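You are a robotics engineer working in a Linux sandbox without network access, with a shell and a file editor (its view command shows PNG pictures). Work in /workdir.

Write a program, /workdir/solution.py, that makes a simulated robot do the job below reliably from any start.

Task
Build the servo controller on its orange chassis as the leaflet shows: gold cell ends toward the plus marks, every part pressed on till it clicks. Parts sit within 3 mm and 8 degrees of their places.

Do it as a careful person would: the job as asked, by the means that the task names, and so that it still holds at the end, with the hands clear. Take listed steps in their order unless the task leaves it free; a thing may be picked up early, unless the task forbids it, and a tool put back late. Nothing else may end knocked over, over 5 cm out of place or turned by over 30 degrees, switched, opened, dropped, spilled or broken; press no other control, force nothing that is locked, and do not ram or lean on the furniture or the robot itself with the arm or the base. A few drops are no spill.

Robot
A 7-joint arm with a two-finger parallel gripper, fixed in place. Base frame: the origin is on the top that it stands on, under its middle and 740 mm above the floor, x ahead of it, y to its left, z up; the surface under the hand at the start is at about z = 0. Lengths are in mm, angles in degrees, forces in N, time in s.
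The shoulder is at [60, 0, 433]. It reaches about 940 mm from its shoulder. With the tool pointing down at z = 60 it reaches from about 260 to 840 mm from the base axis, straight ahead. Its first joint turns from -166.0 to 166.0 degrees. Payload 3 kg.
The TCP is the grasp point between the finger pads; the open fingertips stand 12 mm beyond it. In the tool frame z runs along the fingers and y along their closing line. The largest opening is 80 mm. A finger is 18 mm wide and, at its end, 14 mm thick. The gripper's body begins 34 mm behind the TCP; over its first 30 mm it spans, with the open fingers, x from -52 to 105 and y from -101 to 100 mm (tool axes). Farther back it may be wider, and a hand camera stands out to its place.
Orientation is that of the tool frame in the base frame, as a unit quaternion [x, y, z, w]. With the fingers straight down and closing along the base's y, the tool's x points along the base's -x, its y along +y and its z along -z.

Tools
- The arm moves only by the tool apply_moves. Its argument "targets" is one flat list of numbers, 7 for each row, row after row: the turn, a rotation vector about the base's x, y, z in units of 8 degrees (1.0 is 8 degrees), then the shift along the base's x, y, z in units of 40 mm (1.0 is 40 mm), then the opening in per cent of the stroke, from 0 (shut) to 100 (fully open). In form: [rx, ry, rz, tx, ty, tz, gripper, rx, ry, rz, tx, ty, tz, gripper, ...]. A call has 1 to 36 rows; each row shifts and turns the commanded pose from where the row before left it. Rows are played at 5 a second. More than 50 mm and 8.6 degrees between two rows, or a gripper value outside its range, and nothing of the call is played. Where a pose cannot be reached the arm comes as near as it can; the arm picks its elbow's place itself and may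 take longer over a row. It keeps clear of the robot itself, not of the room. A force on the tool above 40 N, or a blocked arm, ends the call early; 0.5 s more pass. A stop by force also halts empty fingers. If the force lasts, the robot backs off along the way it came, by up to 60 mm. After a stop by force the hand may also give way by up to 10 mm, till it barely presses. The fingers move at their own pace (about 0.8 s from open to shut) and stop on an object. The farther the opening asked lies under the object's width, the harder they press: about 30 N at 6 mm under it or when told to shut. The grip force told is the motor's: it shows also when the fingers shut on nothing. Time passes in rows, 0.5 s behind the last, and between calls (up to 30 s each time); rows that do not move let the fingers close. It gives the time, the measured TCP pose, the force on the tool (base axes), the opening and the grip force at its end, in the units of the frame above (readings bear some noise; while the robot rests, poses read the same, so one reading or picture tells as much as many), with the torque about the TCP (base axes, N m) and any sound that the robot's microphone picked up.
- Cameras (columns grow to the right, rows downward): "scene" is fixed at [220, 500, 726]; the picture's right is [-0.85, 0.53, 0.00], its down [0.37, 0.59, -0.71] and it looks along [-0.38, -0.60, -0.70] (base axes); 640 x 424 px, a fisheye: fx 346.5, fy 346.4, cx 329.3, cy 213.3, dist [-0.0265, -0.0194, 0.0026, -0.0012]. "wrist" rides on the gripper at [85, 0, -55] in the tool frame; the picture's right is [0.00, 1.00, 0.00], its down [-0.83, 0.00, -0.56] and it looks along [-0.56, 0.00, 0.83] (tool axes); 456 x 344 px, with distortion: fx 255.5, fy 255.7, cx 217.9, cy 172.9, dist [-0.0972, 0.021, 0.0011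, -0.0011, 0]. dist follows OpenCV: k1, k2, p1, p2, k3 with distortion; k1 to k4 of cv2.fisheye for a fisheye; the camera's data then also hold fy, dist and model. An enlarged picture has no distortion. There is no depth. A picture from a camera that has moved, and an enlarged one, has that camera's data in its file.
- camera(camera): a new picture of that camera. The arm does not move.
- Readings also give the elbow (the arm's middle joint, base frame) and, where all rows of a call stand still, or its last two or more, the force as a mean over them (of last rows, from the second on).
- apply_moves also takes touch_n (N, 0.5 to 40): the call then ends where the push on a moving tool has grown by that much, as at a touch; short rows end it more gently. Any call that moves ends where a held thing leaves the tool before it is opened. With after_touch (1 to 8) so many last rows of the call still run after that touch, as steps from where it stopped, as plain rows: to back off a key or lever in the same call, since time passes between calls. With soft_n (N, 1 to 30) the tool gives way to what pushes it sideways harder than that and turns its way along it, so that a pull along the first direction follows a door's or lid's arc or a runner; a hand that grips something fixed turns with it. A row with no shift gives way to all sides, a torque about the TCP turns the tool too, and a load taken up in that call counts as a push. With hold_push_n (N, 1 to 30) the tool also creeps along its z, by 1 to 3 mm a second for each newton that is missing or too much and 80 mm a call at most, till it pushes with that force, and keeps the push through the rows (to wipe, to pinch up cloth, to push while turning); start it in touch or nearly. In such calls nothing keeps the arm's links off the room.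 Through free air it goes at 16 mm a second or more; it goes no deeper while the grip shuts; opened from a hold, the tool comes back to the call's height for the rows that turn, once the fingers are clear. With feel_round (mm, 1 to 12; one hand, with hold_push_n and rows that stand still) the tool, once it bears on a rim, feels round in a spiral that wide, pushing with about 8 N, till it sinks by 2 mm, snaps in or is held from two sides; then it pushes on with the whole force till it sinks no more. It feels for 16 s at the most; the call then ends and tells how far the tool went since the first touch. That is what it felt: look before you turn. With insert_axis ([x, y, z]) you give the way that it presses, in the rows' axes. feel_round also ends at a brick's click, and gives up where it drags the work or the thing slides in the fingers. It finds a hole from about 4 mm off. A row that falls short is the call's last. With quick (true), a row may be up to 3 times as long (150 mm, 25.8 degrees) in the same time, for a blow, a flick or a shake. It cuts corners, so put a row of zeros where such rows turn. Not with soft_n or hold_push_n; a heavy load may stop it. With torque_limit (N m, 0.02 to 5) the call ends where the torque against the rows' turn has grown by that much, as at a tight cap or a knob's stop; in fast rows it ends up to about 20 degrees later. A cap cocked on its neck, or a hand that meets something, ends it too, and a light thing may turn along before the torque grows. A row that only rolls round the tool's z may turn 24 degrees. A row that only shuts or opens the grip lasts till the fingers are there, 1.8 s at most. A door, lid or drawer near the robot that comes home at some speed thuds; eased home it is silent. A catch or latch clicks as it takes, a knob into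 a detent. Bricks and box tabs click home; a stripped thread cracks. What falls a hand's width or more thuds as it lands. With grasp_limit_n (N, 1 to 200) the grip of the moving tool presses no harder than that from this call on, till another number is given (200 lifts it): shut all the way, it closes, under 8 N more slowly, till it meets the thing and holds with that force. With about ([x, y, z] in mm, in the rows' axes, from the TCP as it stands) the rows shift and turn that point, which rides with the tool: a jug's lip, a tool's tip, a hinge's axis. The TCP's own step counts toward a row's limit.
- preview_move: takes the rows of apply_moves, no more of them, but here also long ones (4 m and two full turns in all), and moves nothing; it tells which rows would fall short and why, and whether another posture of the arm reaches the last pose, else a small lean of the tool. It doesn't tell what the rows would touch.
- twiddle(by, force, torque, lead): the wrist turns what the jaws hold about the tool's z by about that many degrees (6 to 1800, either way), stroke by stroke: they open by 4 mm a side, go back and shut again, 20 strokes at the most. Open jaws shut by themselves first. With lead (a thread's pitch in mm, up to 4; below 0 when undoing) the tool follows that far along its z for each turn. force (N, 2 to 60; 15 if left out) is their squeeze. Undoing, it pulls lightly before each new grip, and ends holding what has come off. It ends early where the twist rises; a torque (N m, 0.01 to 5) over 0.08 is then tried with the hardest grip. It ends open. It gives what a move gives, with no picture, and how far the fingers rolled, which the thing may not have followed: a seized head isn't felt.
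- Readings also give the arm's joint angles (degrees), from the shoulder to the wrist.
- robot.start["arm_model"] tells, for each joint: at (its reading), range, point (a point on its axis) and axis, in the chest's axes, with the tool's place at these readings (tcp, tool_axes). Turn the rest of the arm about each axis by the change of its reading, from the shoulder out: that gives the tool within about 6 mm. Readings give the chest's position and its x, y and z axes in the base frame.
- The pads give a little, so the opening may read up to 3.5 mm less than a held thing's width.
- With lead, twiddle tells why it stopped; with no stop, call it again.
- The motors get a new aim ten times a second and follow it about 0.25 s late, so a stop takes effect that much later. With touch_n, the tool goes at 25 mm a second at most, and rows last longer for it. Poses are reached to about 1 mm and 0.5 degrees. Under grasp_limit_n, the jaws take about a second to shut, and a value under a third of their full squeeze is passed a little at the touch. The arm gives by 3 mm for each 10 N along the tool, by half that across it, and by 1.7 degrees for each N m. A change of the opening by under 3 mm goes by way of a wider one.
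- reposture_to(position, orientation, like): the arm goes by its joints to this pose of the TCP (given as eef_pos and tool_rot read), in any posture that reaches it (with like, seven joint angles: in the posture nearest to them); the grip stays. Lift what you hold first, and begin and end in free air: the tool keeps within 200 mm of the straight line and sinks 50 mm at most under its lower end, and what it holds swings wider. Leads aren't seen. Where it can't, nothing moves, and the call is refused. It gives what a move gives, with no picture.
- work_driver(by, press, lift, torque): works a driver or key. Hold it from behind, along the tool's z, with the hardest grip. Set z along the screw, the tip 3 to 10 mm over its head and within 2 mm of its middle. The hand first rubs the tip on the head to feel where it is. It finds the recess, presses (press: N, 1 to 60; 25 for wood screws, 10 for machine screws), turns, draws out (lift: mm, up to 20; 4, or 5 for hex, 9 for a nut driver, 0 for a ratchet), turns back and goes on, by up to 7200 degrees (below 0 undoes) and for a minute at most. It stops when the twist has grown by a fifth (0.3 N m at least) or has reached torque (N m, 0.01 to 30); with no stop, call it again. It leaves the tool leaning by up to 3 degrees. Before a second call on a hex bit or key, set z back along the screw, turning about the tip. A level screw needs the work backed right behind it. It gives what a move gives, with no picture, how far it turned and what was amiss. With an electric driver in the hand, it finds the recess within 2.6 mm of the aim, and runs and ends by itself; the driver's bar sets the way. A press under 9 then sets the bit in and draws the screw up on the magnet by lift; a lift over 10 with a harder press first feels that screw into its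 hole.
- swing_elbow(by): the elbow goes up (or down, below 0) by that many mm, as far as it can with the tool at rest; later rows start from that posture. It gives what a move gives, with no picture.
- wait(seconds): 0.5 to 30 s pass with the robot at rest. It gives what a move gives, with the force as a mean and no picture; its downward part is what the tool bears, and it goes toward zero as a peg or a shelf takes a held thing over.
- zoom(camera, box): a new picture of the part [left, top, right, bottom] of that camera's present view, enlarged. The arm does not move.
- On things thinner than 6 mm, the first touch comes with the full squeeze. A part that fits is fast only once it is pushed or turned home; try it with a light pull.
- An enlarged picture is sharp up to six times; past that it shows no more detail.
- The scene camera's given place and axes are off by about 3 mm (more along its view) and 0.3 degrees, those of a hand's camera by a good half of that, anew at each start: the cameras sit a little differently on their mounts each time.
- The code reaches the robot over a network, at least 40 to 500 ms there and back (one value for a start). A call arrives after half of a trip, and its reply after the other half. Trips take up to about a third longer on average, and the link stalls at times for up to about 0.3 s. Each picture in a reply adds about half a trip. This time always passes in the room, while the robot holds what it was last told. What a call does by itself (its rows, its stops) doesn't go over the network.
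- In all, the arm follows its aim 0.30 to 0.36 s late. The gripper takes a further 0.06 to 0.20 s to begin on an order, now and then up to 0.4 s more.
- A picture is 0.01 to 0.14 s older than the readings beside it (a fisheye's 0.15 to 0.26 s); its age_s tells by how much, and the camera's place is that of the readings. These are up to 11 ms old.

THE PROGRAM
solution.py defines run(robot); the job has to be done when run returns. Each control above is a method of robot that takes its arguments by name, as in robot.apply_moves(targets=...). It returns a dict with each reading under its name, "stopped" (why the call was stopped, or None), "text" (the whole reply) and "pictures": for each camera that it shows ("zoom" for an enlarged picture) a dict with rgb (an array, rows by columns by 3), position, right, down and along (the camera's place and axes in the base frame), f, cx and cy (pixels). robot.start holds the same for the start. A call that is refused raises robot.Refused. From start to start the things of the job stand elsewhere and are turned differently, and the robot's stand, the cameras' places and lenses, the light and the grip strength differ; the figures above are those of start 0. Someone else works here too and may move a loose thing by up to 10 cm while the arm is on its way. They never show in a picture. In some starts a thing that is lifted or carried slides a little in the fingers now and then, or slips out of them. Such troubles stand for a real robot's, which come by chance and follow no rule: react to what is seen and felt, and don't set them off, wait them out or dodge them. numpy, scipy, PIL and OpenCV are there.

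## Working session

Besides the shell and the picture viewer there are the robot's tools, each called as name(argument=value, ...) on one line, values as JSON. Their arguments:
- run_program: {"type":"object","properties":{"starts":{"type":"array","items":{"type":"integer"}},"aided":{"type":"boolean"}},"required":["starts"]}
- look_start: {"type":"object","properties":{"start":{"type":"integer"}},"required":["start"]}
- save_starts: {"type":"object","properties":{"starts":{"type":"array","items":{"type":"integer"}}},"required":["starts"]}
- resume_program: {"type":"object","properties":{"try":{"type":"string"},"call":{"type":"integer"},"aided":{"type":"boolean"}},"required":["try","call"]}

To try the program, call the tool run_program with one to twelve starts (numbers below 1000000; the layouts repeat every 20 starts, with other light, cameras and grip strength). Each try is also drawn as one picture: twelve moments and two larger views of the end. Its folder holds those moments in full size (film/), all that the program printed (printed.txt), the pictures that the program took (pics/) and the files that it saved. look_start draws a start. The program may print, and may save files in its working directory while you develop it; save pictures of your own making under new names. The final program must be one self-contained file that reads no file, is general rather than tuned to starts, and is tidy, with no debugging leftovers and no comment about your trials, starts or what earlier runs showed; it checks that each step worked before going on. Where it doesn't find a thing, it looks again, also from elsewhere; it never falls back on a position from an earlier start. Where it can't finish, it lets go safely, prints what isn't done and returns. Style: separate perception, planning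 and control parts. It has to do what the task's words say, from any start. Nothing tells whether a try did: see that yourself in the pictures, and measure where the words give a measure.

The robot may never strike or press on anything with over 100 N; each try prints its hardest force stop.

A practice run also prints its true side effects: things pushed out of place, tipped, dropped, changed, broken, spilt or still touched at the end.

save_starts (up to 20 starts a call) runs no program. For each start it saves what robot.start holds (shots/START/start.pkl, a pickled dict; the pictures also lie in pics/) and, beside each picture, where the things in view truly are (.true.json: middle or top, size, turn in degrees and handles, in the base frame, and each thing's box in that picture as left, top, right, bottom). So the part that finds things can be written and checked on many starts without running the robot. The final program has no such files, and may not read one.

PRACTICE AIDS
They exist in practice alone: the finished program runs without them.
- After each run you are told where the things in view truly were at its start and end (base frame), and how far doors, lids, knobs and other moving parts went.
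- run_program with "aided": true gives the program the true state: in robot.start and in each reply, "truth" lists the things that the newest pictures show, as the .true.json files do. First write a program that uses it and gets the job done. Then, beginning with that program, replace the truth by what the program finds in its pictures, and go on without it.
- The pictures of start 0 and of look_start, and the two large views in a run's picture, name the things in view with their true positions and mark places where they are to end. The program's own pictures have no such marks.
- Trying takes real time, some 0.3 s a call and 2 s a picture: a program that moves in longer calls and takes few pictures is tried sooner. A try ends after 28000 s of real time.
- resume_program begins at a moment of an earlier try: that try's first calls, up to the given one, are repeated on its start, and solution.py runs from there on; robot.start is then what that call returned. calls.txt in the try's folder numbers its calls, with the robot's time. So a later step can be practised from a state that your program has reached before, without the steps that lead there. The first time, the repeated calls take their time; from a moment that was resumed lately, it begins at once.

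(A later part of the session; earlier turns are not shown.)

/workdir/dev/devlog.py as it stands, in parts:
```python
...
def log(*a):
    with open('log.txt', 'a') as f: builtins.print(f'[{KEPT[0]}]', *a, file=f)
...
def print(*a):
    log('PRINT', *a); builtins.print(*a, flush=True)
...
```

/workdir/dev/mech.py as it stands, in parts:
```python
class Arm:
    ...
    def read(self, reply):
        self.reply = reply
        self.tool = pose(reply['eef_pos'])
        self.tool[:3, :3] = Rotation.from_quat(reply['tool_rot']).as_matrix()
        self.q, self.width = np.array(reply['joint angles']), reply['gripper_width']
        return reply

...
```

run_program(starts=[80,81,82,83,84,85,86,87,88,89], aided=true)

```text
start 80: the program ran to its end; ended at 1157 s after 751 calls; force stops 0; side effects: none; picture: runs/044_start80/film.png
truly, at the start (base frame, mm): main board middle [319.0, 287.0, 26.0], turned -163.0 degrees; display module middle [423.0, 185.0, 9.0], turned 52.0 degrees; driver module middle [398.0, 69.0, 11.0], turned -120.0 degrees; relay middle [172.0, 147.0, 11.0], turned -2.0 degrees; fuse middle [424.0, 128.0, 10.0], turned 91.0 degrees; terminal block middle [243.0, 151.0, 10.0], turned 152.0 degrees; buzzer middle [340.0, -200.0, 9.0], turned -177.0 degrees; lithium cell middle [397.0, 7.0, 9.0], turned -137.0 degrees; lithium cell middle [374.0, -137.0, 9.0], turned 117.0 degrees; controller hood middle [369.0, -402.0, 29.0], turned 153.0 degrees; servo controller leaflet middle [586.0, -50.0, 133.0], turned -90.0 degrees; cell rest middle [195.0, -230.0, 7.0], turned -90.0 degrees
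truly, at the end (base frame, mm): main board middle [294.0, -50.0, 49.0], turned -90.0 degrees; display module middle [294.0, 10.0, 42.0], turned 90.0 degrees; driver module middle [294.0, -21.0, 43.0], turned -90.0 degrees; relay middle [294.0, -47.0, 44.0], turned -90.0 degrees; fuse middle [294.0, -69.0, 43.0], turned 90.0 degrees; terminal block middle [294.0, -91.0, 43.0], turned 91.0 degrees; controller hood middle [270.0, -50.0, 52.0], turned -90.0 degrees; knob middle [294.0, -117.0, 74.0], turned 106.0 degrees; cell rest middle [195.0, -230.0, 7.0], turned -90.0 degrees; servo controller leaflet middle [586.0, -50.0, 133.0], turned -90.0 degrees
truly, parts that move: lower arm link turns from -20 (shut) to 40 (open) degrees: 25 at the start, 25 to 25 on the way, 25 at the end; arm turret turns from -135 (shut) to 45 (open) degrees: -90 at the start, -90 to -90 on the way, -90 at the end
Trouble with the hood: the arm was stopped on its way.
The hood is no longer in the fingers.
The servo controller is built.

start 81: the program ran to its end; ended at 1073 s after 791 calls; force stops 0; side effects: none; picture: runs/044_start81/film.png
truly, at the start (base frame, mm): main board middle [169.0, 344.0, 26.0], turned -50.0 degrees; relay middle [278.0, 367.0, 11.0], turned 76.0 degrees; fuse middle [416.0, 214.0, 10.0], turned -9.0 degrees; terminal block middle [382.0, 163.0, 10.0], turned 54.0 degrees; buzzer middle [279.0, 223.0, 9.0], turned 18.0 degrees; lithium cell middle [518.0, -156.0, 9.0], turned 163.0 degrees; lithium cell middle [380.0, -286.0, 9.0], turned -124.0 degrees; controller hood middle [583.0, -33.0, 29.0], turned -34.0 degrees; knob middle [417.0, -18.0, 9.0], turned 145.0 degrees; servo controller leaflet middle [520.0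, 308.0, 133.0], turned -45.0 degrees
truly, at the end (base frame, mm): main board middle [314.0, 102.0, 49.0], turned -45.0 degrees; display module middle [272.0, 144.0, 42.0], turned 135.0 degrees; driver module middle [293.0, 122.0, 43.0], turned -45.0 degrees; relay middle [312.0, 104.0, 44.0], turned 135.0 degrees; fuse middle [327.0, 88.0, 43.0], turned -45.0 degrees; terminal block middle [343.0, 73.0, 43.0], turned -45.0 degrees; controller hood middle [297.0, 85.0, 52.0], turned -45.0 degrees; knob middle [361.0, 54.0, 74.0], turned 144.0 degrees; cell rest middle [371.0, -95.0, 7.0], turned -45.0 degrees; servo controller leaflet middle [520.0, 308.0, 133.0], turned -45.0 degrees
truly, parts that move: arm turret turns from -135 (shut) to 45 (open) degrees: -90 at the start, -90 to -90 on the way, -90 at the end
Trouble with the main board: the arm was stopped: the held thing left the tool; the commanded pose is now the measured one.
The main board is no longer in the fingers.
The second cell is not where it was.
The servo controller is built.

start 82: the program ran to its end; ended at 1240 s after 854 calls; force stops 0; side effects: none; picture: runs/044_start82/film.png
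truly, at the start (base frame, mm): main board middle [416.0, 228.0, 26.0], turned -88.0 degrees; display module middle [407.0, -95.0, 9.0], turned -50.0 degrees; driver module middle [365.0, 110.0, 11.0], turned -164.0 degrees; relay middle [174.0, 218.0, 11.0], turned 125.0 degrees; fuse middle [416.0, 32.0, 10.0], turned -106.0 degrees; terminal block middle [257.0, 125.0, 10.0], turned -77.0 degrees; buzzer middle [220.0, 270.0, 9.0], turned -35.0 degrees; lithium cell middle [289.0, -206.0, 9.0], turned -83.0 degrees; lithium cell middle [143.0, -351.0, 9.0], turned 71.0 degrees; controller hood middle [379.0, -408.0, 29.0], turned -120.0 degrees; knob middle [371.0, -171.0, 9.0], turned -163.0 degrees; servo controller leaflet middle [596.0, -77.0, 133.0], turned -90.0 degrees; cell rest middle [195.0, -230.0, 7.0], turned -90.0 degrees
truly, at the end (base frame, mm): main board middle [294.0, -50.0, 49.0], turned -90.0 degrees; display module middle [294.0, 10.0, 42.0], turned -90.0 degrees; driver module middle [294.0, -21.0, 43.0], turned -90.0 degrees; relay middle [294.0, -47.0, 44.0], turned 90.0 degrees; fuse middle [294.0, -69.0, 43.0], turned 90.0 degrees; terminal block middle [294.0, -91.0, 43.0], turned 90.0 degrees; controller hood middle [270.0, -50.0, 52.0], turned -90.0 degrees; knob middle [294.0, -117.0, 74.0], turned 114.0 degrees; cell rest middle [195.0, -230.0, 7.0], turned -90.0 degrees; servo controller leaflet middle [596.0, -77.0, 133.0], turned -90.0 degrees
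Trouble with the fuse: the arm was stopped on its way.
The fuse is no longer in the fingers.
The knob is not where it was.
The servo controller is built.

start 83: the program ran to its end; ended at 994 s after 735 calls; force stops 0; side effects: none; picture: runs/044_start83/film.png
truly, at the start (base frame, mm): main board middle [395.0, -149.0, 26.0], turned 38.0 degrees; display module middle [273.0, 50.0, 9.0], turned -63.0 degrees; driver module middle [381.0, 1.0, 11.0], turned -71.0 degrees; relay middle [324.0, -93.0, 11.0], turned -143.0 degrees; fuse middle [253.0, -62.0, 10.0], turned -128.0 degrees; terminal block middle [383.0, 60.0, 10.0], turned -40.0 degrees; buzzer middle [110.0, -335.0, 9.0], turned 100.0 degrees; lithium cell middle [170.0, -419.0, 9.0], turned -115.0 degrees; lithium cell middle [254.0, -264.0, 9.0], turned -129.0 degrees; controller hood middle [30.0, -521.0, 29.0], turned 9.0 degrees; knob middle [8.0, -350.0, 9.0], turned -146.0 degrees; servo controller leaflet middle [431.0, -406.0, 133.0], turned -136.0 degrees; joint servo middle [504.0, 105.0, 16.0], turned 51.0 degrees; counterweight middle [594.0, 78.0, 7.0], turned -135.0 degrees; joint servo middle [546.0, 153.0, 16.0], turned -129.0 degrees; thumb nut middle [435.0, 152.0, 7.0], turned -135.0 degrees
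truly, at the end (base frame, mm): main board middle [208.0, -208.0, 49.0], turned -135.0 degrees; display module middle [250.0, -165.0, 42.0], turned 45.0 degrees; driver module middle [228.0, -187.0, 43.0], turned -135.0 degrees; relay middle [210.0, -206.0, 44.0], turned -135.0 degrees; fuse middle [194.0, -221.0, 43.0], turned 45.0 degrees; terminal block middle [179.0, -237.0, 43.0], turned -135.0 degrees; controller hood middle [191.0, -191.0, 52.0], turned -135.0 degrees; knob middle [160.0, -255.0, 74.0], turned 88.0 degrees; cell rest middle [11.0, -265.0, 7.0], turned -135.0 degrees; servo controller leaflet middle [431.0, -406.0, 133.0], turned -136.0 degrees
truly, parts that move: lower arm link turns from -20 (shut) to 40 (open) degrees: 25 at the start, 25 to 25 on the way, 25 at the end; forearm link turns from -30 (shut) to 45 (open) degrees: 25 at the start, 25 to 25 on the way, 25 at the end
The terminal block is not where it was.
The servo controller is built.

start 84: the program ran to its end; ended at 940 s after 686 calls; force stops 0; side effects: none; picture: runs/044_start84/film.png
truly, at the start (base frame, mm): main board middle [399.0, 218.0, 26.0], turned 83.0 degrees; display module middle [267.0, 389.0, 9.0], turned 118.0 degrees; driver module middle [279.0, 262.0, 11.0], turned 41.0 degrees; relay middle [407.0, 107.0, 11.0], turned 21.0 degrees; fuse middle [249.0, 217.0, 10.0], turned 117.0 degrees; terminal block middle [408.0, -14.0, 10.0], turned -34.0 degrees; buzzer middle [140.0, 270.0, 9.0], turned 61.0 degrees; lithium cell middle [195.0, -284.0, 9.0], turned 91.0 degrees; lithium cell middle [452.0, -180.0, 9.0], turned -122.0 degrees; controller hood middle [344.0, -194.0, 29.0], turned -92.0 degrees; servo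 controller leaflet middle [597.0, 45.0, 133.0], turned -90.0 degrees; cell rest middle [195.0, -130.0, 7.0], turned -90.0 degrees
truly, at the end (base frame, mm): main board middle [294.0, 50.0, 49.0], turned -90.0 degrees; display module middle [294.0, 110.0, 42.0], turned 90.0 degrees; driver module middle [294.0, 79.0, 43.0], turned 90.0 degrees; relay middle [294.0, 53.0, 44.0], turned 90.0 degrees; fuse middle [294.0, 31.0, 43.0], turned 91.0 degrees; terminal block middle [294.0, 9.0, 43.0], turned -90.0 degrees; controller hood middle [270.0, 50.0, 52.0], turned -90.0 degrees; knob middle [294.0, -17.0, 74.0], turned 109.0 degrees; cell rest middle [195.0, -130.0, 7.0], turned -90.0 degrees; servo controller leaflet middle [597.0, 45.0, 133.0], turned -90.0 degrees
truly, parts that move: arm turret turns from -135 (shut) to 45 (open) degrees: -90 at the start, -90 to -90 on the way, -90 at the end
The servo controller is built.

start 85: the program ran to its end; ended at 932 s after 684 calls; force stops 0; side effects: none; picture: runs/044_start85/film.png
truly, at the start (base frame, mm): main board middle [438.0, 452.0, 26.0], turned -20.0 degrees; display module middle [360.0, 217.0, 9.0], turned 171.0 degrees; driver module middle [280.0, 365.0, 11.0], turned -160.0 degrees; relay middle [176.0, 409.0, 11.0], turned -68.0 degrees; fuse middle [316.0, 317.0, 10.0], turned 115.0 degrees; terminal block middle [437.0, 215.0, 10.0], turned 91.0 degrees; buzzer middle [148.0, 327.0, 9.0], turned -115.0 degrees; lithium cell middle [429.0, 36.0, 9.0], turned -153.0 degrees; controller hood middle [329.0, -241.0, 29.0], turned 14.0 degrees; knob middle [371.0, 93.0, 9.0], turned -108.0 degrees; servo controller leaflet middle [595.0, 161.0, 133.0],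 turned -91.0 degrees
truly, at the end (base frame, mm): main board middle [294.0, 150.0, 49.0], turned -90.0 degrees; display module middle [294.0, 210.0, 42.0], turned -90.0 degrees; driver module middle [294.0, 179.0, 43.0], turned -90.0 degrees; relay middle [294.0, 153.0, 44.0], turned -90.0 degrees; fuse middle [294.0, 131.0, 43.0], turned 90.0 degrees; terminal block middle [294.0, 109.0, 43.0], turned -90.0 degrees; controller hood middle [270.0, 150.0, 52.0], turned -90.0 degrees; knob middle [294.0, 83.0, 74.0], turned -174.0 degrees; cell rest middle [195.0, -30.0, 7.0], turned -90.0 degrees; servo controller leaflet middle [595.0, 161.0, 133.0], turned -91.0 degrees
The servo controller is built.

start 86: the program ran to its end; ended at 1191 s after 747 calls; force stops 0; side effects: none; picture: runs/044_start86/film.png
truly, at the start (base frame, mm): main board middle [431.0, 469.0, 26.0], turned -74.0 degrees; display module middle [216.0, 441.0, 9.0], turned 162.0 degrees; driver module middle [323.0, 461.0, 11.0], turned 90.0 degrees; relay middle [329.0, 399.0, 11.0], turned -95.0 degrees; fuse middle [257.0, 617.0, 10.0], turned 91.0 degrees; terminal block middle [364.0, 129.0, 10.0], turned 161.0 degrees; buzzer middle [234.0, 543.0, 9.0], turned 86.0 degrees; lithium cell middle [240.0, -15.0, 9.0], turned 25.0 degrees; lithium cell middle [390.0, 296.0, 9.0], turned -69.0 degrees; controller hood middle [383.0, -44.0, 29.0], turned -78.0 degrees; knob middle [236.0, -97.0, 9.0], turned 50.0 degrees; servo controller leaflet middle [595.0, 306.0, 133.0], turned -90.0 degrees
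truly, at the end (base frame, mm): main board middle [294.0, 250.0, 49.0], turned -90.0 degrees; display module middle [294.0, 310.0, 42.0], turned -90.0 degrees; driver module middle [294.0, 279.0, 43.0], turned 90.0 degrees; relay middle [294.0, 253.0, 44.0], turned -90.0 degrees; fuse middle [294.0, 231.0, 43.0], turned 90.0 degrees; terminal block middle [294.0, 209.0, 43.0], turned 90.0 degrees; controller hood middle [270.0, 250.0, 52.0], turned -90.0 degrees; knob middle [294.0, 183.0, 74.0], turned -39.0 degrees; cell rest middle [195.0, 70.0, 7.0], turned -90.0 degrees; servo controller leaflet middle [595.0, 306.0, 133.0], turned -90.0 degrees
Could not look at [ 119. -335.]: there is no clear way for the arm
The servo controller is built.

start 87: the program ran to its end; ended at 1426 s after 827 calls; force stops 0; side effects: none; picture: runs/044_start87/film.png
truly, at the start (base frame, mm): main board middle [215.0, 298.0, 26.0], turned 31.0 degrees; display module middle [161.0, 90.0, 9.0], turned -137.0 degrees; driver module middle [266.0, 132.0, 11.0], turned 168.0 degrees; relay middle [372.0, 271.0, 11.0], turned -107.0 degrees; fuse middle [235.0, 94.0, 10.0], turned -57.0 degrees; terminal block middle [296.0, 223.0, 10.0], turned 132.0 degrees; buzzer middle [202.0, 168.0, 9.0], turned 48.0 degrees; lithium cell middle [590.0, -61.0, 9.0], turned 165.0 degrees; lithium cell middle [350.0, -133.0, 13.0], turned 150.0 degrees; controller hood middle [597.0, -267.0, 29.0], turned 153.0 degrees; knob middle [507.0, 38.0, 9.0], turned -23.0 degrees; servo controller leaflet middle [591.0, 237.0, 133.0], turned -45.0 degrees; cell rest middle [338.0, -154.0, 7.0], turned -30.0 degrees
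truly, at the end (base frame, mm): main board middle [385.0, 31.0, 49.0], turned -45.0 degrees; display module middle [342.0, 74.0, 42.0], turned -45.0 degrees; driver module middle [364.0, 52.0, 43.0], turned 135.0 degrees; relay middle [383.0, 33.0, 44.0], turned 134.0 degrees; fuse middle [398.0, 18.0, 43.0], turned 135.0 degrees; terminal block middle [414.0, 2.0, 43.0], turned 135.0 degrees; controller hood middle [368.0, 14.0, 52.0], turned -45.0 degrees; knob middle [432.0, -16.0, 74.0], turned -18.0 degrees; cell rest middle [338.0, -154.0, 7.0], turned -30.0 degrees; servo controller leaflet middle [591.0, 237.0, 133.0], turned -45.0 degrees
truly, parts that move: lower arm link turns from -20 (shut) to 40 (open) degrees: 25 at the start, 25 to 25 on the way, 25 at the end; forearm link turns from -30 (shut) to 45 (open) degrees: 25 at the start, 25 to 25 on the way, 25 at the end
Trouble with the first cell: the fingers shut on nothing.
The first cell is not where it was.
Trouble with the first cell: the arm was stopped: the held thing left the tool; the commanded pose is now the measured one.
The first cell is no longer in the fingers.
The servo controller is built.

start 88: the program ran to its end; ended at 4495 s after 2646 calls; force stops 0; side effects: ctl cell on the floor; picture: runs/044_start88/film.png
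truly, at the start (base frame, mm): main board middle [400.0, 363.0, 26.0], turned -99.0 degrees; display module middle [368.0, 211.0, 9.0], turned 99.0 degrees; driver module middle [248.0, 417.0, 11.0], turned -125.0 degrees; relay middle [90.0, 366.0, 11.0], turned -115.0 degrees; fuse middle [526.0, 439.0, 10.0], turned -13.0 degrees; terminal block middle [413.0, 239.0, 10.0], turned 88.0 degrees; buzzer middle [166.0, 435.0, 9.0], turned -29.0 degrees; lithium cell middle [283.0, -28.0, 9.0], turned -82.0 degrees; lithium cell middle [188.0, -142.0, 9.0], turned 74.0 degrees; controller hood middle [428.0, -140.0, 29.0], turned 172.0 degrees; knob middle [442.0, 34.0, 9.0], turned -48.0 degrees; thumb nut middle [200.0, 565.0, 7.0], turned -90.0 degrees; index pin middle [195.0, 635.0, 33.0], turned -90.0 degrees; joint servo middle [282.0, 580.0, 16.0], turned 96.0 degrees; pin stand middle [195.0, 635.0, 11.0], turned -90.0 degrees; joint servo middle [278.0, 645.0, 16.0], turned -84.0 degrees
truly, at the end (base frame, mm): main board middle [294.0, 150.0, 49.0], turned -90.0 degrees; display module middle [294.0, 210.0, 42.0], turned 90.0 degrees; driver module middle [294.0, 179.0, 43.0], turned -90.0 degrees; relay middle [294.0, 153.0, 44.0], turned -90.0 degrees; fuse middle [294.0, 131.0, 43.0], turned -90.0 degrees; terminal block middle [294.0, 109.0, 43.0], turned 90.0 degrees; buzzer middle [238.0, 150.0, 32.0], turned 32.0 degrees; lithium cell middle [-554.0, 23.0, -731.0], turned 16.0 degrees; controller hood middle [428.0, -140.0, 29.0], turned 172.0 degrees; knob middle [442.0, 34.0, 9.0], turned -48.0 degrees; servo controller leaflet middle [587.0, 170.0, 133.0], turned -92.0 degrees; thumb nut middle [200.0, 565.0, 7.0], turned -90.0 degrees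; joint servo middle [282.0, 580.0, 16.0], turned 96.0 degrees
truly, parts that move: forearm link turns from -30 (shut) to 45 (open) degrees: 25 at the start, 25 to 25 on the way, 25 at the end; lower arm link turns from -20 (shut) to 40 (open) degrees: 25 at the start, 25 to 25 on the way, 25 at the end; arm turret turns from -135 (shut) to 45 (open) degrees: -90 at the start, -90 to -90 on the way, -90 at the end
the main board: it was not found.
Could not look at [ 131. -532.]: there is no clear way for the arm
Trouble with the main board: it was not found.
Trouble with the first cell: the arm was stopped: the held thing left the tool; the commanded pose is now the measured one.
The first cell is no longer in the fingers.
Could not look at [-29. 526.]: there is no clear way for the arm
Trouble with the first cell: it was not found.
Could not look at [ -51. -512.]: there is no clear way for the arm
Trouble with the first cell: it was not found.
Could not look at [ 191. -509.]: there is no clear way for the arm
Trouble with the first cell: it was not found.
Trouble with the first cell: it was not found.
Could not look at [281. 645.]: there is no clear way for the arm
Could not look at [281. 645.]: there is no clear way for the arm
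Trouble with the first cell: it was not found.
Could not look at [ 164. -520.]: there is no clear way for the arm
Trouble with the first cell: it was not found.
Could not look at [   3. -527.]: there is no clear way for the arm
Trouble with the first cell: it was not found.
Could not look at [  26. -506.]: there is no clear way for the arm
Could not look at [150.  17.]: there is no clear way for the arm
Could not look at [150.  17.]: there is no clear way for the arm
Could not look at [150.  17.]: there is no clear way for the arm
Trouble with the first cell: it was not found.
Could not look at [ 152. -550.]: there is no clear way for the arm
Trouble with the first cell: it was not found.
Could not look at [ -12. -510.]: there is no clear way for the arm
Trouble with the first cell: it was not found.
Could not look at [150.  17.]: there is no clear way for the arm
Could not look at [150.  17.]: there is no clear way for the arm
Could not look at [150.  17.]: there is no clear way for the arm
Trouble with the first cell: it was not found.
Could not look at [  95. -540.]: there is no clear way for the arm
Trouble with the first cell: it was not found.
Could not look at [  -0. -508.]: there is no clear way for the arm
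Could not look at [151.  15.]: there is no clear way for the arm
Trouble with the first cell: it was not found.
Could not look at [  34. -494.]: there is no clear way for the arm
Trouble with the first cell: it was not found.
Could not look at [  44. -552.]: there is no clear way for the arm
Trouble with the first cell: it was not found.
Giving up: the first cell would not go on.
Not fitted: first cell, second cell, hood, knob.

start 89: the program ran to its end; ended at 1011 s after 717 calls; force stops 0; side effects: none; picture: runs/044_start89/film.png
truly, at the start (base frame, mm): main board middle [593.0, 6.0, 26.0], turned -141.0 degrees; driver module middle [535.0, 123.0, 11.0], turned 77.0 degrees; relay middle [474.0, -162.0, 11.0], turned 158.0 degrees; fuse middle [387.0, 16.0, 10.0], turned 125.0 degrees; terminal block middle [466.0, -37.0, 10.0], turned -8.0 degrees; buzzer middle [288.0, 124.0, 9.0], turned 138.0 degrees; lithium cell middle [40.0, -256.0, 9.0], turned 49.0 degrees; lithium cell middle [366.0, -217.0, 9.0], turned 16.0 degrees; controller hood middle [175.0, -302.0, 29.0], turned -136.0 degrees; knob middle [288.0, -339.0, 9.0], turned 23.0 degrees; joint servo middle [610.0, 211.0, 16.0], turned 51.0 degrees; thumb nut middle [541.0, 258.0, 7.0], turned -135.0 degrees; counterweight middle [700.0, 184.0, 7.0], turned -135.0 degrees; index pin middle [587.0, 311.0, 33.0], turned -135.0 degrees; joint servo middle [653.0, 259.0, 16.0], turned -129.0 degrees; pin stand middle [587.0, 311.0, 11.0], turned -135.0 degrees
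truly, at the end (base frame, mm): main board middle [314.0, -102.0, 49.0], turned -135.0 degrees; display module middle [356.0, -59.0, 42.0], turned -135.0 degrees; driver module middle [334.0, -81.0, 43.0], turned -135.0 degrees; relay middle [316.0, -100.0, 44.0], turned 45.0 degrees; fuse middle [301.0, -115.0, 43.0], turned 45.0 degrees; terminal block middle [285.0, -131.0, 43.0], turned -135.0 degrees; controller hood middle [297.0, -85.0, 52.0], turned -135.0 degrees; knob middle [267.0, -149.0, 74.0], turned -112.0 degrees; cell rest middle [117.0, -159.0, 7.0], turned -135.0 degrees; servo controller leaflet middle [535.0, -310.0, 133.0], turned -136.0 degrees
The first cell is not where it was.
The servo controller is built.
```

```bash
cd /workdir; grep -n -v -E 'seek |plus' runs/044_start88/log.txt | cut -c1-220 | head -150
```

```text
1:[6] DEV [ 79.3   4.4 -32.1 155.9  42.9  87.4  -6.7] [ 67.8   4.  -20.8 156.   42.4  86.9  -6. ]
2:[14] chassis [269.9 150.   -0.1] -90.02450719138776 [-0.5 -1.6  1.7] [-0.  -0.   0.1] 8 [0.85, 0.78, 0.86, 0.77, 0.87, 0.64, 0.85, 0.76]
5:[50] found main board 0.8 [401.2 364.6] -99 T[-1.2 -1.6  0.5] yaw -0.1 tilt 0
6:[50] found display module 0.82 [367.8 211.5] 99 T[ 0.2 -0.5  0.7] yaw -0.2 tilt 0
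7:[50] found driver module 0.78 [249.5 416.7] 55 T[-1.5  0.3  0.6] yaw -0.0 tilt 0
8:[50] found relay 0.82 [ 90.8 366.8] 64 T[-0.8 -0.8  0.5] yaw 1.5 tilt 0
9:[50] found fuse 0.81 [526.4 440.3] 167 T[-0.4 -1.3  0.5] yaw 0.0 tilt 0
10:[50] found terminal block 0.86 [413.9 240.1] 88 T[-0.9 -1.1  0.3] yaw 0.4 tilt 0
11:[50] found buzzer 0.8 [166.7 436.4] 7 T[-0.7 -1.4 -0.1] yaw 0.0 tilt 0
12:[50] found first cell 0.96 [284.4 -27.2] -82 T[-1.3 -0.9 -0. ] yaw 0.3 tilt 0
13:[50] found second cell 0.8 [ 188.8 -141.7] 74 T[-0.8 -0.2 -0. ] yaw 0.1 tilt 0
14:[50] found hood 0.92 [ 428.8 -139.8] 172 T[-0.8 -0.2  0. ] yaw -0.1 tilt 0
15:[50] found knob 0.88 [442.4  34.1] 3 T[-0.4 -0.1  0.6] yaw 0.0 tilt 0
16:[50] found cell rest 0.9 [196.  -29.4] 90 T?
17:[50] == main board  cpu 12 call 83
18:[52]  hover 0.71 30 71 [ 45.  34.   2. 133.  -3.  13. -32.] T[-1.2 -1.6  0.6] yaw -0.1 tilt 0
19:[54]   z [ 0.1 -0.5  1. ] 0.74
20:[56]   shut 55.1 [-0.6  0.2  1.6] [ 0.1 -0.3  0. ] [-0. -0.  0.] 0.67 T[ 0.5 -0.2 -0.6] yaw -0.1 tilt 0 in tool [ 0.7  0.  15.5] -0.0
21:[56]     call 103 None the held thing left the tool; the commanded pose is now the measured one [-0.3 -0.7 -1.3]
22:[56] PRINT Trouble with the main board: the arm was stopped: the held thing left the tool; the commanded pose is now the measured one.
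23:[56] PRINT The main board is no longer in the fingers.
24:[57] TRUTH [('main board', array([-36. ,  52. ,  54.1]), 4)]
26:[66]   inspect 0.35 [330.1 186.8  80.4] tilt 91 T[ -8.1  -0.8 -26.4] yaw -120.9 tilt 4 cpu 32
34:[81]   inspect 0.31 [373.1 212.9  79.5] tilt 91 T[-51.1 -26.9 -25.5] yaw -61.2 tilt 4 cpu 51
36:[82] PRINT Could not look at [  44. -525.]: there is no clear way for the arm
48:[96]   inspect 0.44 [301.7 678.2  28.3] tilt 91 T[  20.3 -492.2   25.7] yaw 84.9 tilt 4 cpu 69
49:[96] PRINT Trouble with the main board: it was not found.
51:[105]   inspect 0.34 [339.  138.   79.1] tilt 91 T[-17.   48.  -25.1] yaw 119.2 tilt 4 cpu 86
59:[120]   inspect 0.31 [377.  201.9  80. ] tilt 89 T[-55.  -15.9 -26. ] yaw -57.6 tilt 4 cpu 105
61:[121] PRINT Could not look at [ 194. -527.]: there is no clear way for the arm
73:[127] PRINT Trouble with the main board: it was not found.
75:[136]   inspect 0.32 [315.  171.8  79.8] tilt 90 T[  7.   14.2 -25.8] yaw -125.0 tilt 4 cpu 127
81:[149]   inspect 0.41 [309.  190.5  24.4] tilt 99 T[13.  -4.5 29.6] yaw -12.8 tilt 4 cpu 146
84:[159]   inspect -1.86 [381.3 205.7   1.3] tilt 96 T[-59.3 -19.7  52.7] yaw -150.6 tilt 4 cpu 163
86:[160] PRINT Could not look at [ 131. -532.]: there is no clear way for the arm
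89:[161] DEV [ 59.3  -1.6  38.3  69.9  -9.5 115.4 -15.2] [ 48.   -1.7  49.3  69.8  -9.2 115.7 -15.4]
99:[166] PRINT Trouble with the main board: it was not found.
101:[175]   inspect 0.78 [321.9 186.1  54.8] tilt 5 T[ 0.1 -0.1 -0.8] yaw -0.2 tilt 4 cpu 189
102:[177]  hover 0.56 27 71 [-56.  55.  66. 157. -97.  49.  10.] T[ 0.1 -0.1 -0.8] yaw -0.2 tilt 4
103:[179]   z [-0.2 -0.3 -0.4] 0.5
104:[181]   shut 55.5 [-0.2  0.4 -0.1] [-0.2 -0.3 -0. ] [-0. -0. -0.] 0.46 T[-1.6 -0.2  0.4] yaw 0.4 tilt 4 in tool [ 0.6  0.  13.9] -0.0
105:[181]  seat 11 [-26.  25.  36. 161. -95.  14.  14.] centred by [0. 0. 0.]
106:[181]   touch [ 0.2  0.3 -3.9] [ 0.9  2.4 -7.2]
107:[181]   touch [ 0.2  0.3 -3.8] [ 0.6 -0.9 -7.1]
108:[181]   touch [ 0.9  0.3 -3.8] [ 0.7 -0.6 -6.6]
109:[181]   touch [-0.5  0.5 -3.7] [-1.9 -2.4 -6.4]
110:[181]   touch [-0.  -0.2 -3.8] [ 0.7  0.8 -6.4]
111:[181]   touch [ 0.3 -0.1 -3.9] [ 0.6  1.  -6.9]
112:[181]   touch [ 0.1  0.1 -3.9] [ 0.5  0.6 -6.4]
113:[181]   touch [ 0.7 -0.1 -3.8] [ 0.6  1.  -6.5]
114:[181]   touch [ 0.9  0.5 -3.7] [-0.3 -3.  -6.6]
115:[181]   touch [-0.8 -0.1 -3.7] [ 0.6  0.9 -6.9]
116:[181]   touch [ 0.5 -0.3 -3.7] [ 1.6  3.7 -6.1]
117:[181]   touch [ 2.7  0.  -3.4] [ 3.7 -0.8 -7. ]
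118:[181]   in    [ 3.5 -0.1 -2.8] [-0.6  0.3 -2.7]
119:[181]     call 508 snap None [-1.3 -0.8  3.2]
120:[181]    force before/after 2.0 [-1.3 -0.8  3.2] z 8.0
121:[181]   press main board [ 0.2 -0.6  1. ] [-1.3 -0.8  3.2] 1
122:[181] == display module  cpu 192 call 509
123:[183]  hover 0.75 6 41 [ -7.  32.  27. 148. -75.  14. -99.] T[ 0.2 -0.5  0.8] yaw -0.2 tilt 0
124:[185]   z [0.2 0.  0.2] 0.76
125:[187]   shut 25.2 [ 0.6 -0.2 -0.3] [ 0.7 -0.1  0. ] [ -0.   0. -90.] 0.62 T[-0.7  0.2 -0.8] yaw 89.8 tilt 0 in tool [ 0.1  0.  14. ] 0.0
126:[187]  park at [428. 152.] lean 0
127:[187]     call 528 None stopped in row 10: the force on the tool changed by as much as was asked; the commanded pose now lie [0.3 0.3 0.1]
128:[189]  hover 0.86 13 43 [ -20.   32.   30.  145.  -68.   16. -146.] T[-1.  -0.   0.7] yaw 89.8 tilt 0
129:[191]  hover 0.88 30 43 [ -4.  28.  20. 145. -79.  18. -38.] T[0.  0.3 0.6] yaw 0.1 tilt 0
130:[193]   z [-0.1 -0.1  0.3] 0.83
131:[195]   shut 27.4 [ 0.6 -0.3 -0.4] [-0.1  0.1  0. ] [ 0. -0. -0.] 0.75 T[ 0.3  0.2 -0.7] yaw -0.1 tilt 1 in tool [-2.6  0.  21.7] 180.0
132:[195]  seat 4 [  2.  16.  32. 160. -56.  21.  -2.] centred by [ 0. -0.  0.]
133:[195]   touch [ 1.2 -0.2 -6. ] [ 0.4  0.7 -2.1]
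134:[195]     call 576 snap None [0.1 1.7 0.2]
135:[195]    force before/after 1.0 [0.1 1.7 0.2] z -0.4
136:[195]   in    [ 0.4  0.4 -2. ] [-1.7 -0.1 -0.5]
137:[195] == driver module  cpu 206 call 579
138:[197]  hover 0.82 18 37 [ 25.  36.  31. 137. -58.  21.  53.] T[-1.5  0.3  0.7] yaw -0.0 tilt 0
139:[199]   z [ 0.1  0.4 -0.4] 0.82
140:[201]   shut 21.1 [-0.3 -0.2 -0.1] [ 0.1  0.4 -0. ] [-0. -0. -0.] 0.63 T[ 0.3  0.4 -0.7] yaw -0.4 tilt 0 in tool [-0.6  0.  23.1] 180.0
141:[201] REFUSED 70 [ 41.   15.8   9.8 162.9 -62.3   3.   71. ] [  59.7   25.4  -33.9  147.7 -127.2  -17.5   67. ] it found no way there; nothing moved 21.1
142:[201]  seat 10 [  61.   26.  -36.  148. -125.  -18.   64.] centred by [ 0. -0.  0.]
143:[201]   in    [-0.2  0.5 -2.4] [-0.  -0.2 -0.1]
144:[201]     call 628 snap None [ 0.  -0.4  0.4]
145:[201]    force before/after 1.2 [ 0.  -0.4  0.4] z 7.5
146:[201]   press driver module [-0.5 -0.6  0.5] [ 0.  -0.4  0.4] 1
147:[201] == relay  cpu 207 call 629
148:[203]  hover 0.95 9 34 [ 70.  26.   5. 153. -50.   3.  61.] T[-0.8 -0.8  0.6] yaw 1.5 tilt 0
149:[205]   z [-0.  -1.   1.2] 0.89
150:[207]   shut 18.8 [-0.1 -0.2  0. ] [-0.2  0.2 -0. ] [ 0.  0. -0.] 0.81 T[ 1.1 -0.1 -0.6] yaw -0.4 tilt 0 in tool [-0.6  0.  20. ] 180.0
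151:[207] REFUSED 70 [ 64.8  20.8   7.5 157.5 -57.5   3.1  52.3] [  54.8   23.9  -35.   152.4 -118.9  -15.4   52. ] it found no way there; nothing moved 18.8
152:[207]  seat 8 [  56.   24.  -37.  153. -117.  -16.   50.] centred by [0. 0. 0.]
153:[207]   touch [-0.3 -0.3 -5. ] [-3.7 -0.1 -3.4]
154:[207]   in    [-0.7  0.2 -2.5] [-0.1 -0.6 -0.2]
155:[207]     call 682 snap None [ 0.4 -0.1  0.3]
156:[207]    force before/after 0.6 [ 0.4 -0.1  0.3] z 8.2
157:[207]   press relay [-0.5 -0.4  1.2] [ 0.4 -0.1  0.3] 1
158:[207] == fuse  cpu 208 call 683
159:[209]  hover 0.95 33 35 [ 54.  46.  -5. 108. -75.  30. -47.] T[-0.4 -1.3  0.6] yaw 0.0 tilt 0
160:[211]   z [-0.  -0.   0.1] 0.96
161:[213]   shut 19.7 [-0.5 -0.1  0. ] [-0.3  0.3 -0. ] [ 0. -0. -0.] 0.71 T[ 0.3 -0.2 -0.6] yaw 0.4 tilt 0 in tool [-6.3  0.  18.1] -180.0
162:[213]  park at [308. 368.] lean 36
163:[213]     call 702 None stopped in row 10: the force on the tool changed by as much as was asked; the commanded pose now lie [-1.3 -0.5  0.6]
164:[215]  hover 0.65 17 35 [  3.  41.  42. 137. -71.  28. -32.] T[0.  0.  0.5] yaw 0.4 tilt 0
165:[217]   z [-0.3  0.3 -0.7] 0.85
166:[219]   shut 19.8 [-0.3  0.3 -0.2] [-0.5  0.1 -0. ] [-0.  0.  0.] 0.79 T[ 0.7 -0.1 -0.6] yaw -0.2 tilt 0 in tool [-0.  0. 20.] -180.0
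167:[219] REFUSED 70 [ 15.1  15.8  23.  163.5 -73.7   6.3  16.7] [  46.4   21.8  -31.5  154.8 -118.6  -13.    46. ] it found no way there; nothing moved 19.8
168:[219]  seat 11 [  46.   22.  -32.  156. -116.  -13.   43.] centred by [ 0. -0.  0.]
169:[219]   in    [-0.5  0.  -2.6] [-0.3  0.2  0.4]
170:[219]     call 752 snap None [ 0.1 -0.  -0.1]
171:[219]    force before/after 0.3 [ 0.1 -0.  -0.1] z 8.5
172:[219]   press fuse [-0.4  0.1  1.5] [ 0.1 -0.  -0.1] 1
173:[219] == terminal block  cpu 213 call 753
174:[221]  hover 0.93 29 37 [ 49.  28.  -9. 145.  32.   8. 102.] T[-0.9 -1.1  0.4] yaw 0.4 tilt 0
175:[223]   z [0.  0.3 0.5] 0.83
176:[225]   shut 21.5 [0.7 0.5 0.7] [ 0.1 -0.4  0. ] [-0.  -0.1  0.1] 0.79 T[ 0.3  0.  -0.4] yaw 0.9 tilt 0 in tool [-1.   0.  20.8] 0.0
177:[225]  seat 12 [ 12.  20.  28. 157. 118. -11.  10.] centred by [ 0. -0.  0.]
178:[225]   in    [-0.2  0.3 -2.6] [-0.3  0.2 -0. ]
179:[225] DEV [ 15.6  20.8  23.8 155.4 123.6  -9.9   4. ] [ 16.4  19.6  25.  158.5 112.3  -8.9  17.5]
180:[225]     call 803 snap None [-0.3  0.2  0. ]
181:[225]    force before/after 1.1 [-0.3  0.2  0. ] z 8.0
182:[225]   press terminal block [ 0.1 -0.3  1. ] [-0.3  0.2  0. ] 1
183:[225] == buzzer  cpu 215 call 804
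184:[227]  hover 0.87 64 31 [ 51.  30.  18. 141. -41.  13.  10.] T[-0.7 -1.4  0.1] yaw 0.0 tilt 0
185:[229]   z [-0.1  0.3 -0.4] 0.74
186:[231]   shut 14.7 [-0.2  0.3 -0.2] [-0.2  0.4 -0. ] [-0.  0.  0.] 0.76 T[ 0.7 -0.3 -0.1] yaw -0.0 tilt 1 in tool [-0.1 -0.  25.2] -89.9
187:[231]  seat 14 [  34.   18.  -12.  160. -123.   -4.  -11.] centred by [ 0. -0.  0.]
188:[231]   in    [-0.   0.1 -4.3] [ 0.2 -0.1 -0.2]
189:[231]     call 849 snap None [-0.1 -0.2 -0.1]
190:[231]    force before/after -0.2 [-0.1 -0.2 -0.1] z 8.6
191:[231]   press buzzer [0.4 0.5 1.6] [-0.1 -0.2 -0.1] 1
192:[231] == first cell  cpu 217 call 850
193:[233]  hover 0.94 42 80 [ -17.   24.   -2.  154. -147.   -1.  -60.] T[-1.3 -0.9  0.1] yaw 0.3 tilt 0
194:[235]   z [-0.1 -0.1 -0.2] 0.98
195:[237]   shut 64.4 [0.3 0.2 0.1] [0.3 0.2 0. ] [0. 0. 0.] 0.8 T[-0.8 -0.1 -0.1] yaw 0.2 tilt 0 in tool [-0.1  0.1 22.1] 90.0
196:[237]     call 868 None the held thing left the tool; the commanded pose is now the measured one [ 0.  -0.2 -0.3]
197:[237] PRINT Trouble with the first cell: the arm was stopped: the held thing left the tool; the commanded pose is now the measured one.
198:[237]     call 869 thud, thud None [-0.3 -0.4  0.4]
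199:[237] PRINT The first cell is no longer in the fingers.
200:[238] TRUTH []
202:[247]   inspect 0.23 [254.3 184.6  30.1] tilt 84 T[ -66.3 -326.6  -21.1] yaw 176.2 tilt 0 cpu 228
213:[257] PRINT Could not look at [-29. 526.]: there is no clear way for the arm
217:[267]   inspect 0.25 [296.4 169.   60.7] tilt 88 T[-108.4 -311.   -51.7] yaw -144.3 tilt 0 cpu 247
223:[277]   inspect 0.47 [195.2 564.2  32.6] tilt 93 T[  -7.2 -706.2  -23.6] yaw -96.0 tilt 0 cpu 255
225:[285]   inspect 0.31 [236.3 143.6  35.3] tilt 95 T[ -48.3 -285.6  -26.3] yaw 92.5 tilt 0 cpu 263
226:[285] PRINT Trouble with the first cell: it was not found.
228:[294]   inspect 0.19 [254.2 231.   36.7] tilt 84 T[ -66.2 -373.   -27.7] yaw -87.2 tilt 0 cpu 271
237:[302] PRINT Could not look at [ -51. -512.]: there is no clear way for the arm
240:[311]   inspect 0.1 [285.9 637.9  38.8] tilt 88 T[ -97.9 -779.9  -29.8] yaw 173.6 tilt 0 cpu 283
243:[313] DEV [  50.1    4.2   -0.6  153.7 -151.2  -13.1  -52.3] [  31.8    4.8   20.6  152.4 -161.3  -12.8  -40. ]
245:[314] DEV [  -4.5   -0.8   58.6  154.8 -152.2  -20.9 -138.4] [  12.1   -0.2   42.4  154.4 -153.7  -21.  -136.7]
250:[324]   inspect 0.2 [295.6 161.4  58.3] tilt 103 T[-107.6 -303.4  -49.3] yaw 125.8 tilt 0 cpu 297
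252:[332]   inspect 0.14 [280.  571.7  36.1] tilt 107 T[ -92.  -713.7  -27.1] yaw 127.7 tilt 0 cpu 307
```

View /workdir/runs/044_start88/film.png

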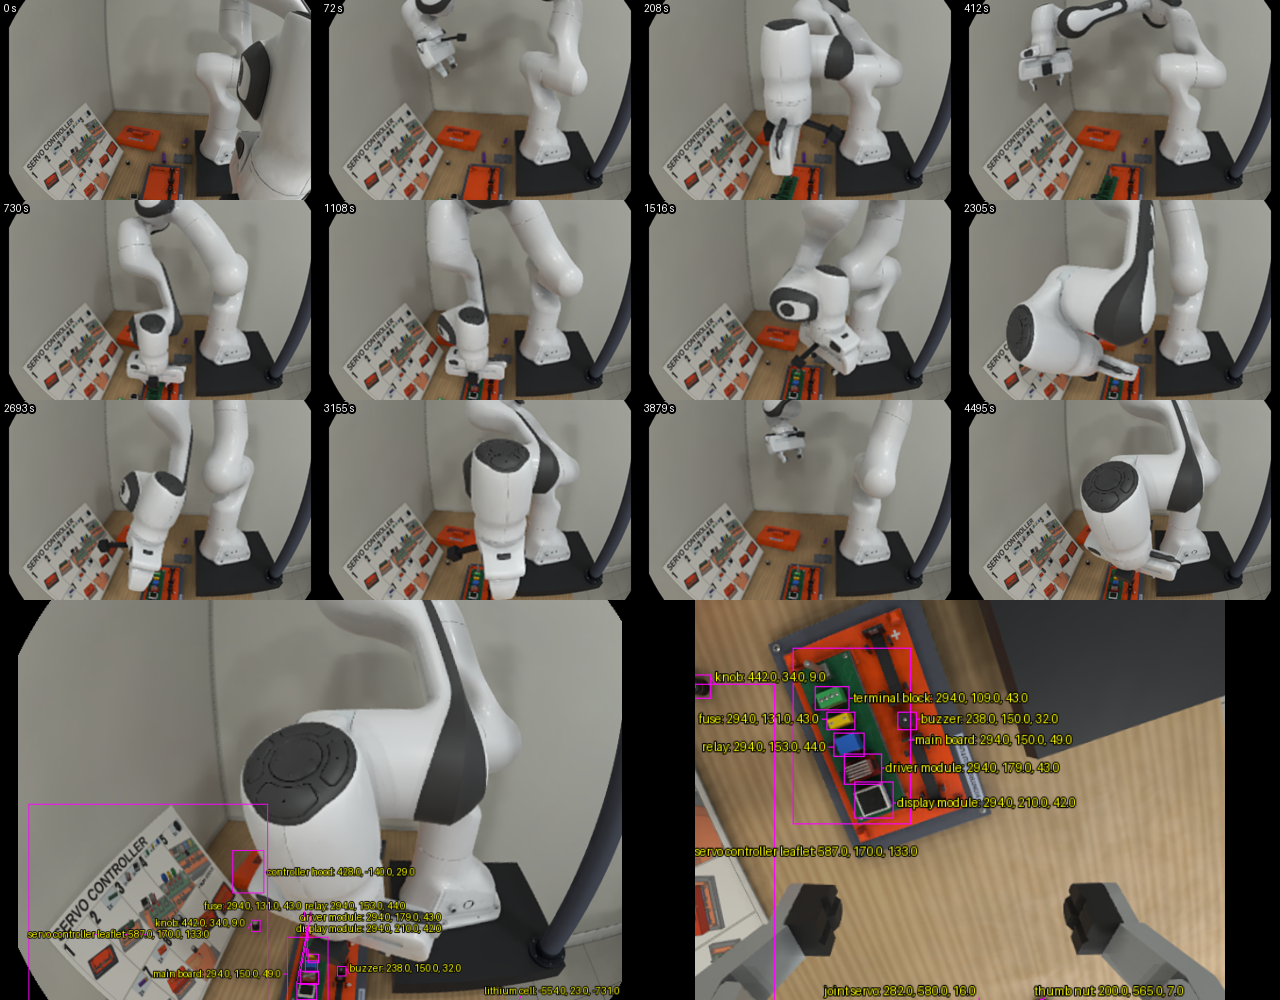

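```bash
cd /workdir; sed -n '858,872p' runs/044_start88/calls.txt | cut -c1-420; ls runs/044_start88 | head -30; grep -h -B3 -A6 "Trouble with the \(first\|second\) cell: the arm was stopped" runs/0[34]*/log.txt | grep -E "TRUTH|inspect|shut|thud" | cut -c1-170 | head -60
```

```text
858 1366.0 s zoom
859 1367.6 s apply_moves
860 1369.2 s apply_moves
861 1371.9 s apply_moves
862 1373.4 s apply_moves
863 1373.5 s camera
864 1373.7 s zoom
865 1375.0 s apply_moves
866 1376.3 s apply_moves
867 1378.3 s reposture_to
868 1380.9 s reposture_to
869 1383.0 s apply_moves
870 1384.9 s apply_moves
871 1385.8 s apply_moves
872 1387.6 s apply_moves
bench.pkl
c509.pkl
c579.pkl
c629.pkl
c683.pkl
c753.pkl
c804.pkl
c83.pkl
c850.pkl
calls.txt
film
film.png
i1000.pkl
i1008.pkl
i105.pkl
i120.pkl
i136.pkl
i149.pkl
i159.pkl
i175.pkl
i247.pkl
i267.pkl
i277.pkl
i285.pkl
i294.pkl
i311.pkl
i324.pkl
i332.pkl
i340.pkl
i349.pkl
[219]   shut 64.2 [ 0.1 -0.1 -1. ] [-0.7  0.1  0. ] [0. 0. 0.] 0.95 T[ 0.2  0.6 -0.5] yaw -1.0 tilt 0 in tool [ 0.1 -0.4 19.6] 90.0
[219]     call 657 thud None [-0.1 -0.3  0.5]
[220] TRUTH [('lithium cell', array([163.8, -66.9,  13.5]), 0), ('lithium cell', array([175.6,  74.1,   9.5]), 0)]
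[229]   inspect 0.88 [ 344.  -124.8    9. ] tilt 1 T[ 1.  -0.2  0. ] yaw -0.4 tilt 0 cpu 100
[123]   shut 64.2 [-0.2  0.2  0.6] [-0.3 -0.7  0. ] [0. 0. 0.] 0.98 T[0.  0.4 0.1] yaw 0.1 tilt 0 in tool [-0.  -0.6 21. ] 90.1
[124] TRUTH [('lithium cell', array([ -99.2, -156.1,    8.9]), 1)]
[133]   inspect 0.9 [326.6 236.9   9.4] tilt 74 T[ 0.4  0.1 -0.4] yaw -0.7 tilt 1 cpu 70
[187]   shut 64.5 [0.4 0.1 0.4] [1.1 0.4 0. ] [0. 0. 0.] 0.9 T[-1.2  1.   0.3] yaw -0.3 tilt 0 in tool [ 0.6 -0.6 21.5] 90.1
[188] TRUTH []
[197]   inspect 0.83 [ 384.6 -289.     9. ] tilt 95 T[-0.6 -1.   0. ] yaw -0.3 tilt 0 cpu 103
[148]   shut 64.2 [-0.1 -0.4  0.3] [0.2 0.1 0. ] [ 0.  0. -0.] 0.81 T[ 0.2 -0.  -0.3] yaw -0.6 tilt 0 in tool [ 0.4  0.1 23.3] 90.0
[149] TRUTH []
[158]   inspect 0.91 [ 190.3 -278.4    9. ] tilt 65 T[-0.3  0.4  0. ] yaw -0.4 tilt 21 cpu 80
[159]   shut 64.2 [0.3 0.4 0.5] [ 0.  -0.1  0. ] [-0.  0.  0.] 0.81 T[-0.   0.4  0. ] yaw -0.1 tilt 0 in tool [-0.5  0.1 20.9] 90.0
[160] TRUTH [('lithium cell', array([234.5, 152. ,   9. ]), 118)]
[169]   inspect 0.86 [640.1 -44.3   9.4] tilt 73 T[ 0.9  0.3 -0.4] yaw 0.7 tilt 118 cpu 101
[237]   shut 64.4 [0.3 0.2 0.1] [0.3 0.2 0. ] [0. 0. 0.] 0.8 T[-0.8 -0.1 -0.1] yaw 0.2 tilt 0 in tool [-0.1  0.1 22.1] 90.0
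[237]     call 869 thud, thud None [-0.3 -0.4  0.4]
[238] TRUTH []
[247]   inspect 0.23 [254.3 184.6  30.1] tilt 84 T[ -66.3 -326.6  -21.1] yaw 176.2 tilt 0 cpu 228
```

```bash
cd /workdir; python - <<'E'
import re,glob,os
rows=[]
for f in sorted(glob.glob('runs/0[34]*/log.txt')):
    if not os.path.exists(f.replace('log.txt','calls.txt')): continue
    L=open(f).read().split('\n')
    calls=open(f.replace('log.txt','calls.txt')).read().split('\n')
    calls={int(c.split()[0]):c.split() for c in calls if c and c.split()[0].isdigit()}
    if any('DROP' in l for l in L): continue
    for i,l in enumerate(L):
        m=re.search(r'call (\d+) .*held thing left',l)
        if m:
            n=int(m[1])
            name=re.search(r'with the (.*?):',' '.join(L[i:i+3]))
            z=n
            while z in calls and calls[z][3]!='zoom': z-=1
            if z not in calls: continue
            seek=next((x for x in L[i:i+12] if 'seek' in x),'')
            last=re.findall(r'\(0\.6, array\(\[(.*?)\]',seek)
            ins=[x for x in L[i:i+60] if 'inspect' in x and float(x.split()[2])>0.65]
            print(f[5:17],(name[1] if name else '?').ljust(15),'dt %.1f'%(float(calls[n][1])-float(calls[z][1])),''.join(calls[k][3][0] for k in range(z+1,n+1)), last[-1:] , re.search(r'\[[^\]]*\] tilt \d+',ins[0][6:])[0] if ins else None)
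E
```

```text
034_start44/ ?               dt 14.4 aarraaaa [] None
035_start50/ buzzer          dt 7.5 aarr [] None
040_start56/ fuse            dt 9.2 aarra ['294.,  31.,  42.'] [293.9  35.3  44.1] tilt 44
040_start56/ fuse            dt 12.2 aarra [] [227.7 347.7   3.9] tilt 92
040_start56/ first cell      dt 5.4 aarr [] [ 344.  -124.8    9. ] tilt 1
040_start57/ buzzer          dt 3.2 aa [] [475.3 345.    4. ] tilt 4
040_start58/ second cell     dt 4.9 aar [] [326.6 236.9   9.4] tilt 74
041_start61/ fuse            dt 3.1 aa ['288., 292.,   4.'] [264.2 300.4   4.6] tilt 92
041_start61/ first cell      dt 3.5 aar [' 385., -289.,    9.'] [ 384.6 -289.     9. ] tilt 95
041_start62/ buzzer          dt 2.4 aa [] [307.1 271.8   9.1] tilt 0
041_start64/ buzzer          dt 10.0 aarrr ['242., 123.,  30.'] None
042_start64/ main board      dt 4.2 aa ['398., 219.,  26.'] [392.5 219.1  26.8] tilt 2
042_start64/ second cell     dt 3.8 aa [' 190., -284.,    9.'] [ 190.3 -278.4    9. ] tilt 65
043_start73/ hood            dt 9.1 aarr [] [ 411.5 -101.5   30.3] tilt 0
043_start77/ hood            dt 4.5 aar ['456., -94.,  29.'] [451.6 -89.1  29.3] tilt 0
044_start80/ hood            dt 4.5 aa [' 349., -393.,   29.'] [ 343.4 -397.4   29.3] tilt 0
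044_start81/ main board      dt 4.0 aar ['173., 344.,  26.'] [170.7 344.   26.6] tilt 3
044_start82/ fuse            dt 11.9 aarrrra ['294., -69.,  38.'] [358.8 -75.2   4.6] tilt 85
044_start87/ first cell      dt 6.4 aar ['456., -38.,  27.'] [640.1 -44.3   9.4] tilt 73
044_start88/ main board      dt 7.3 aarr ['320., 176.,  27.'] None
044_start88/ first cell      dt 7.2 aarr ['238., 201.,  30.'] None
```

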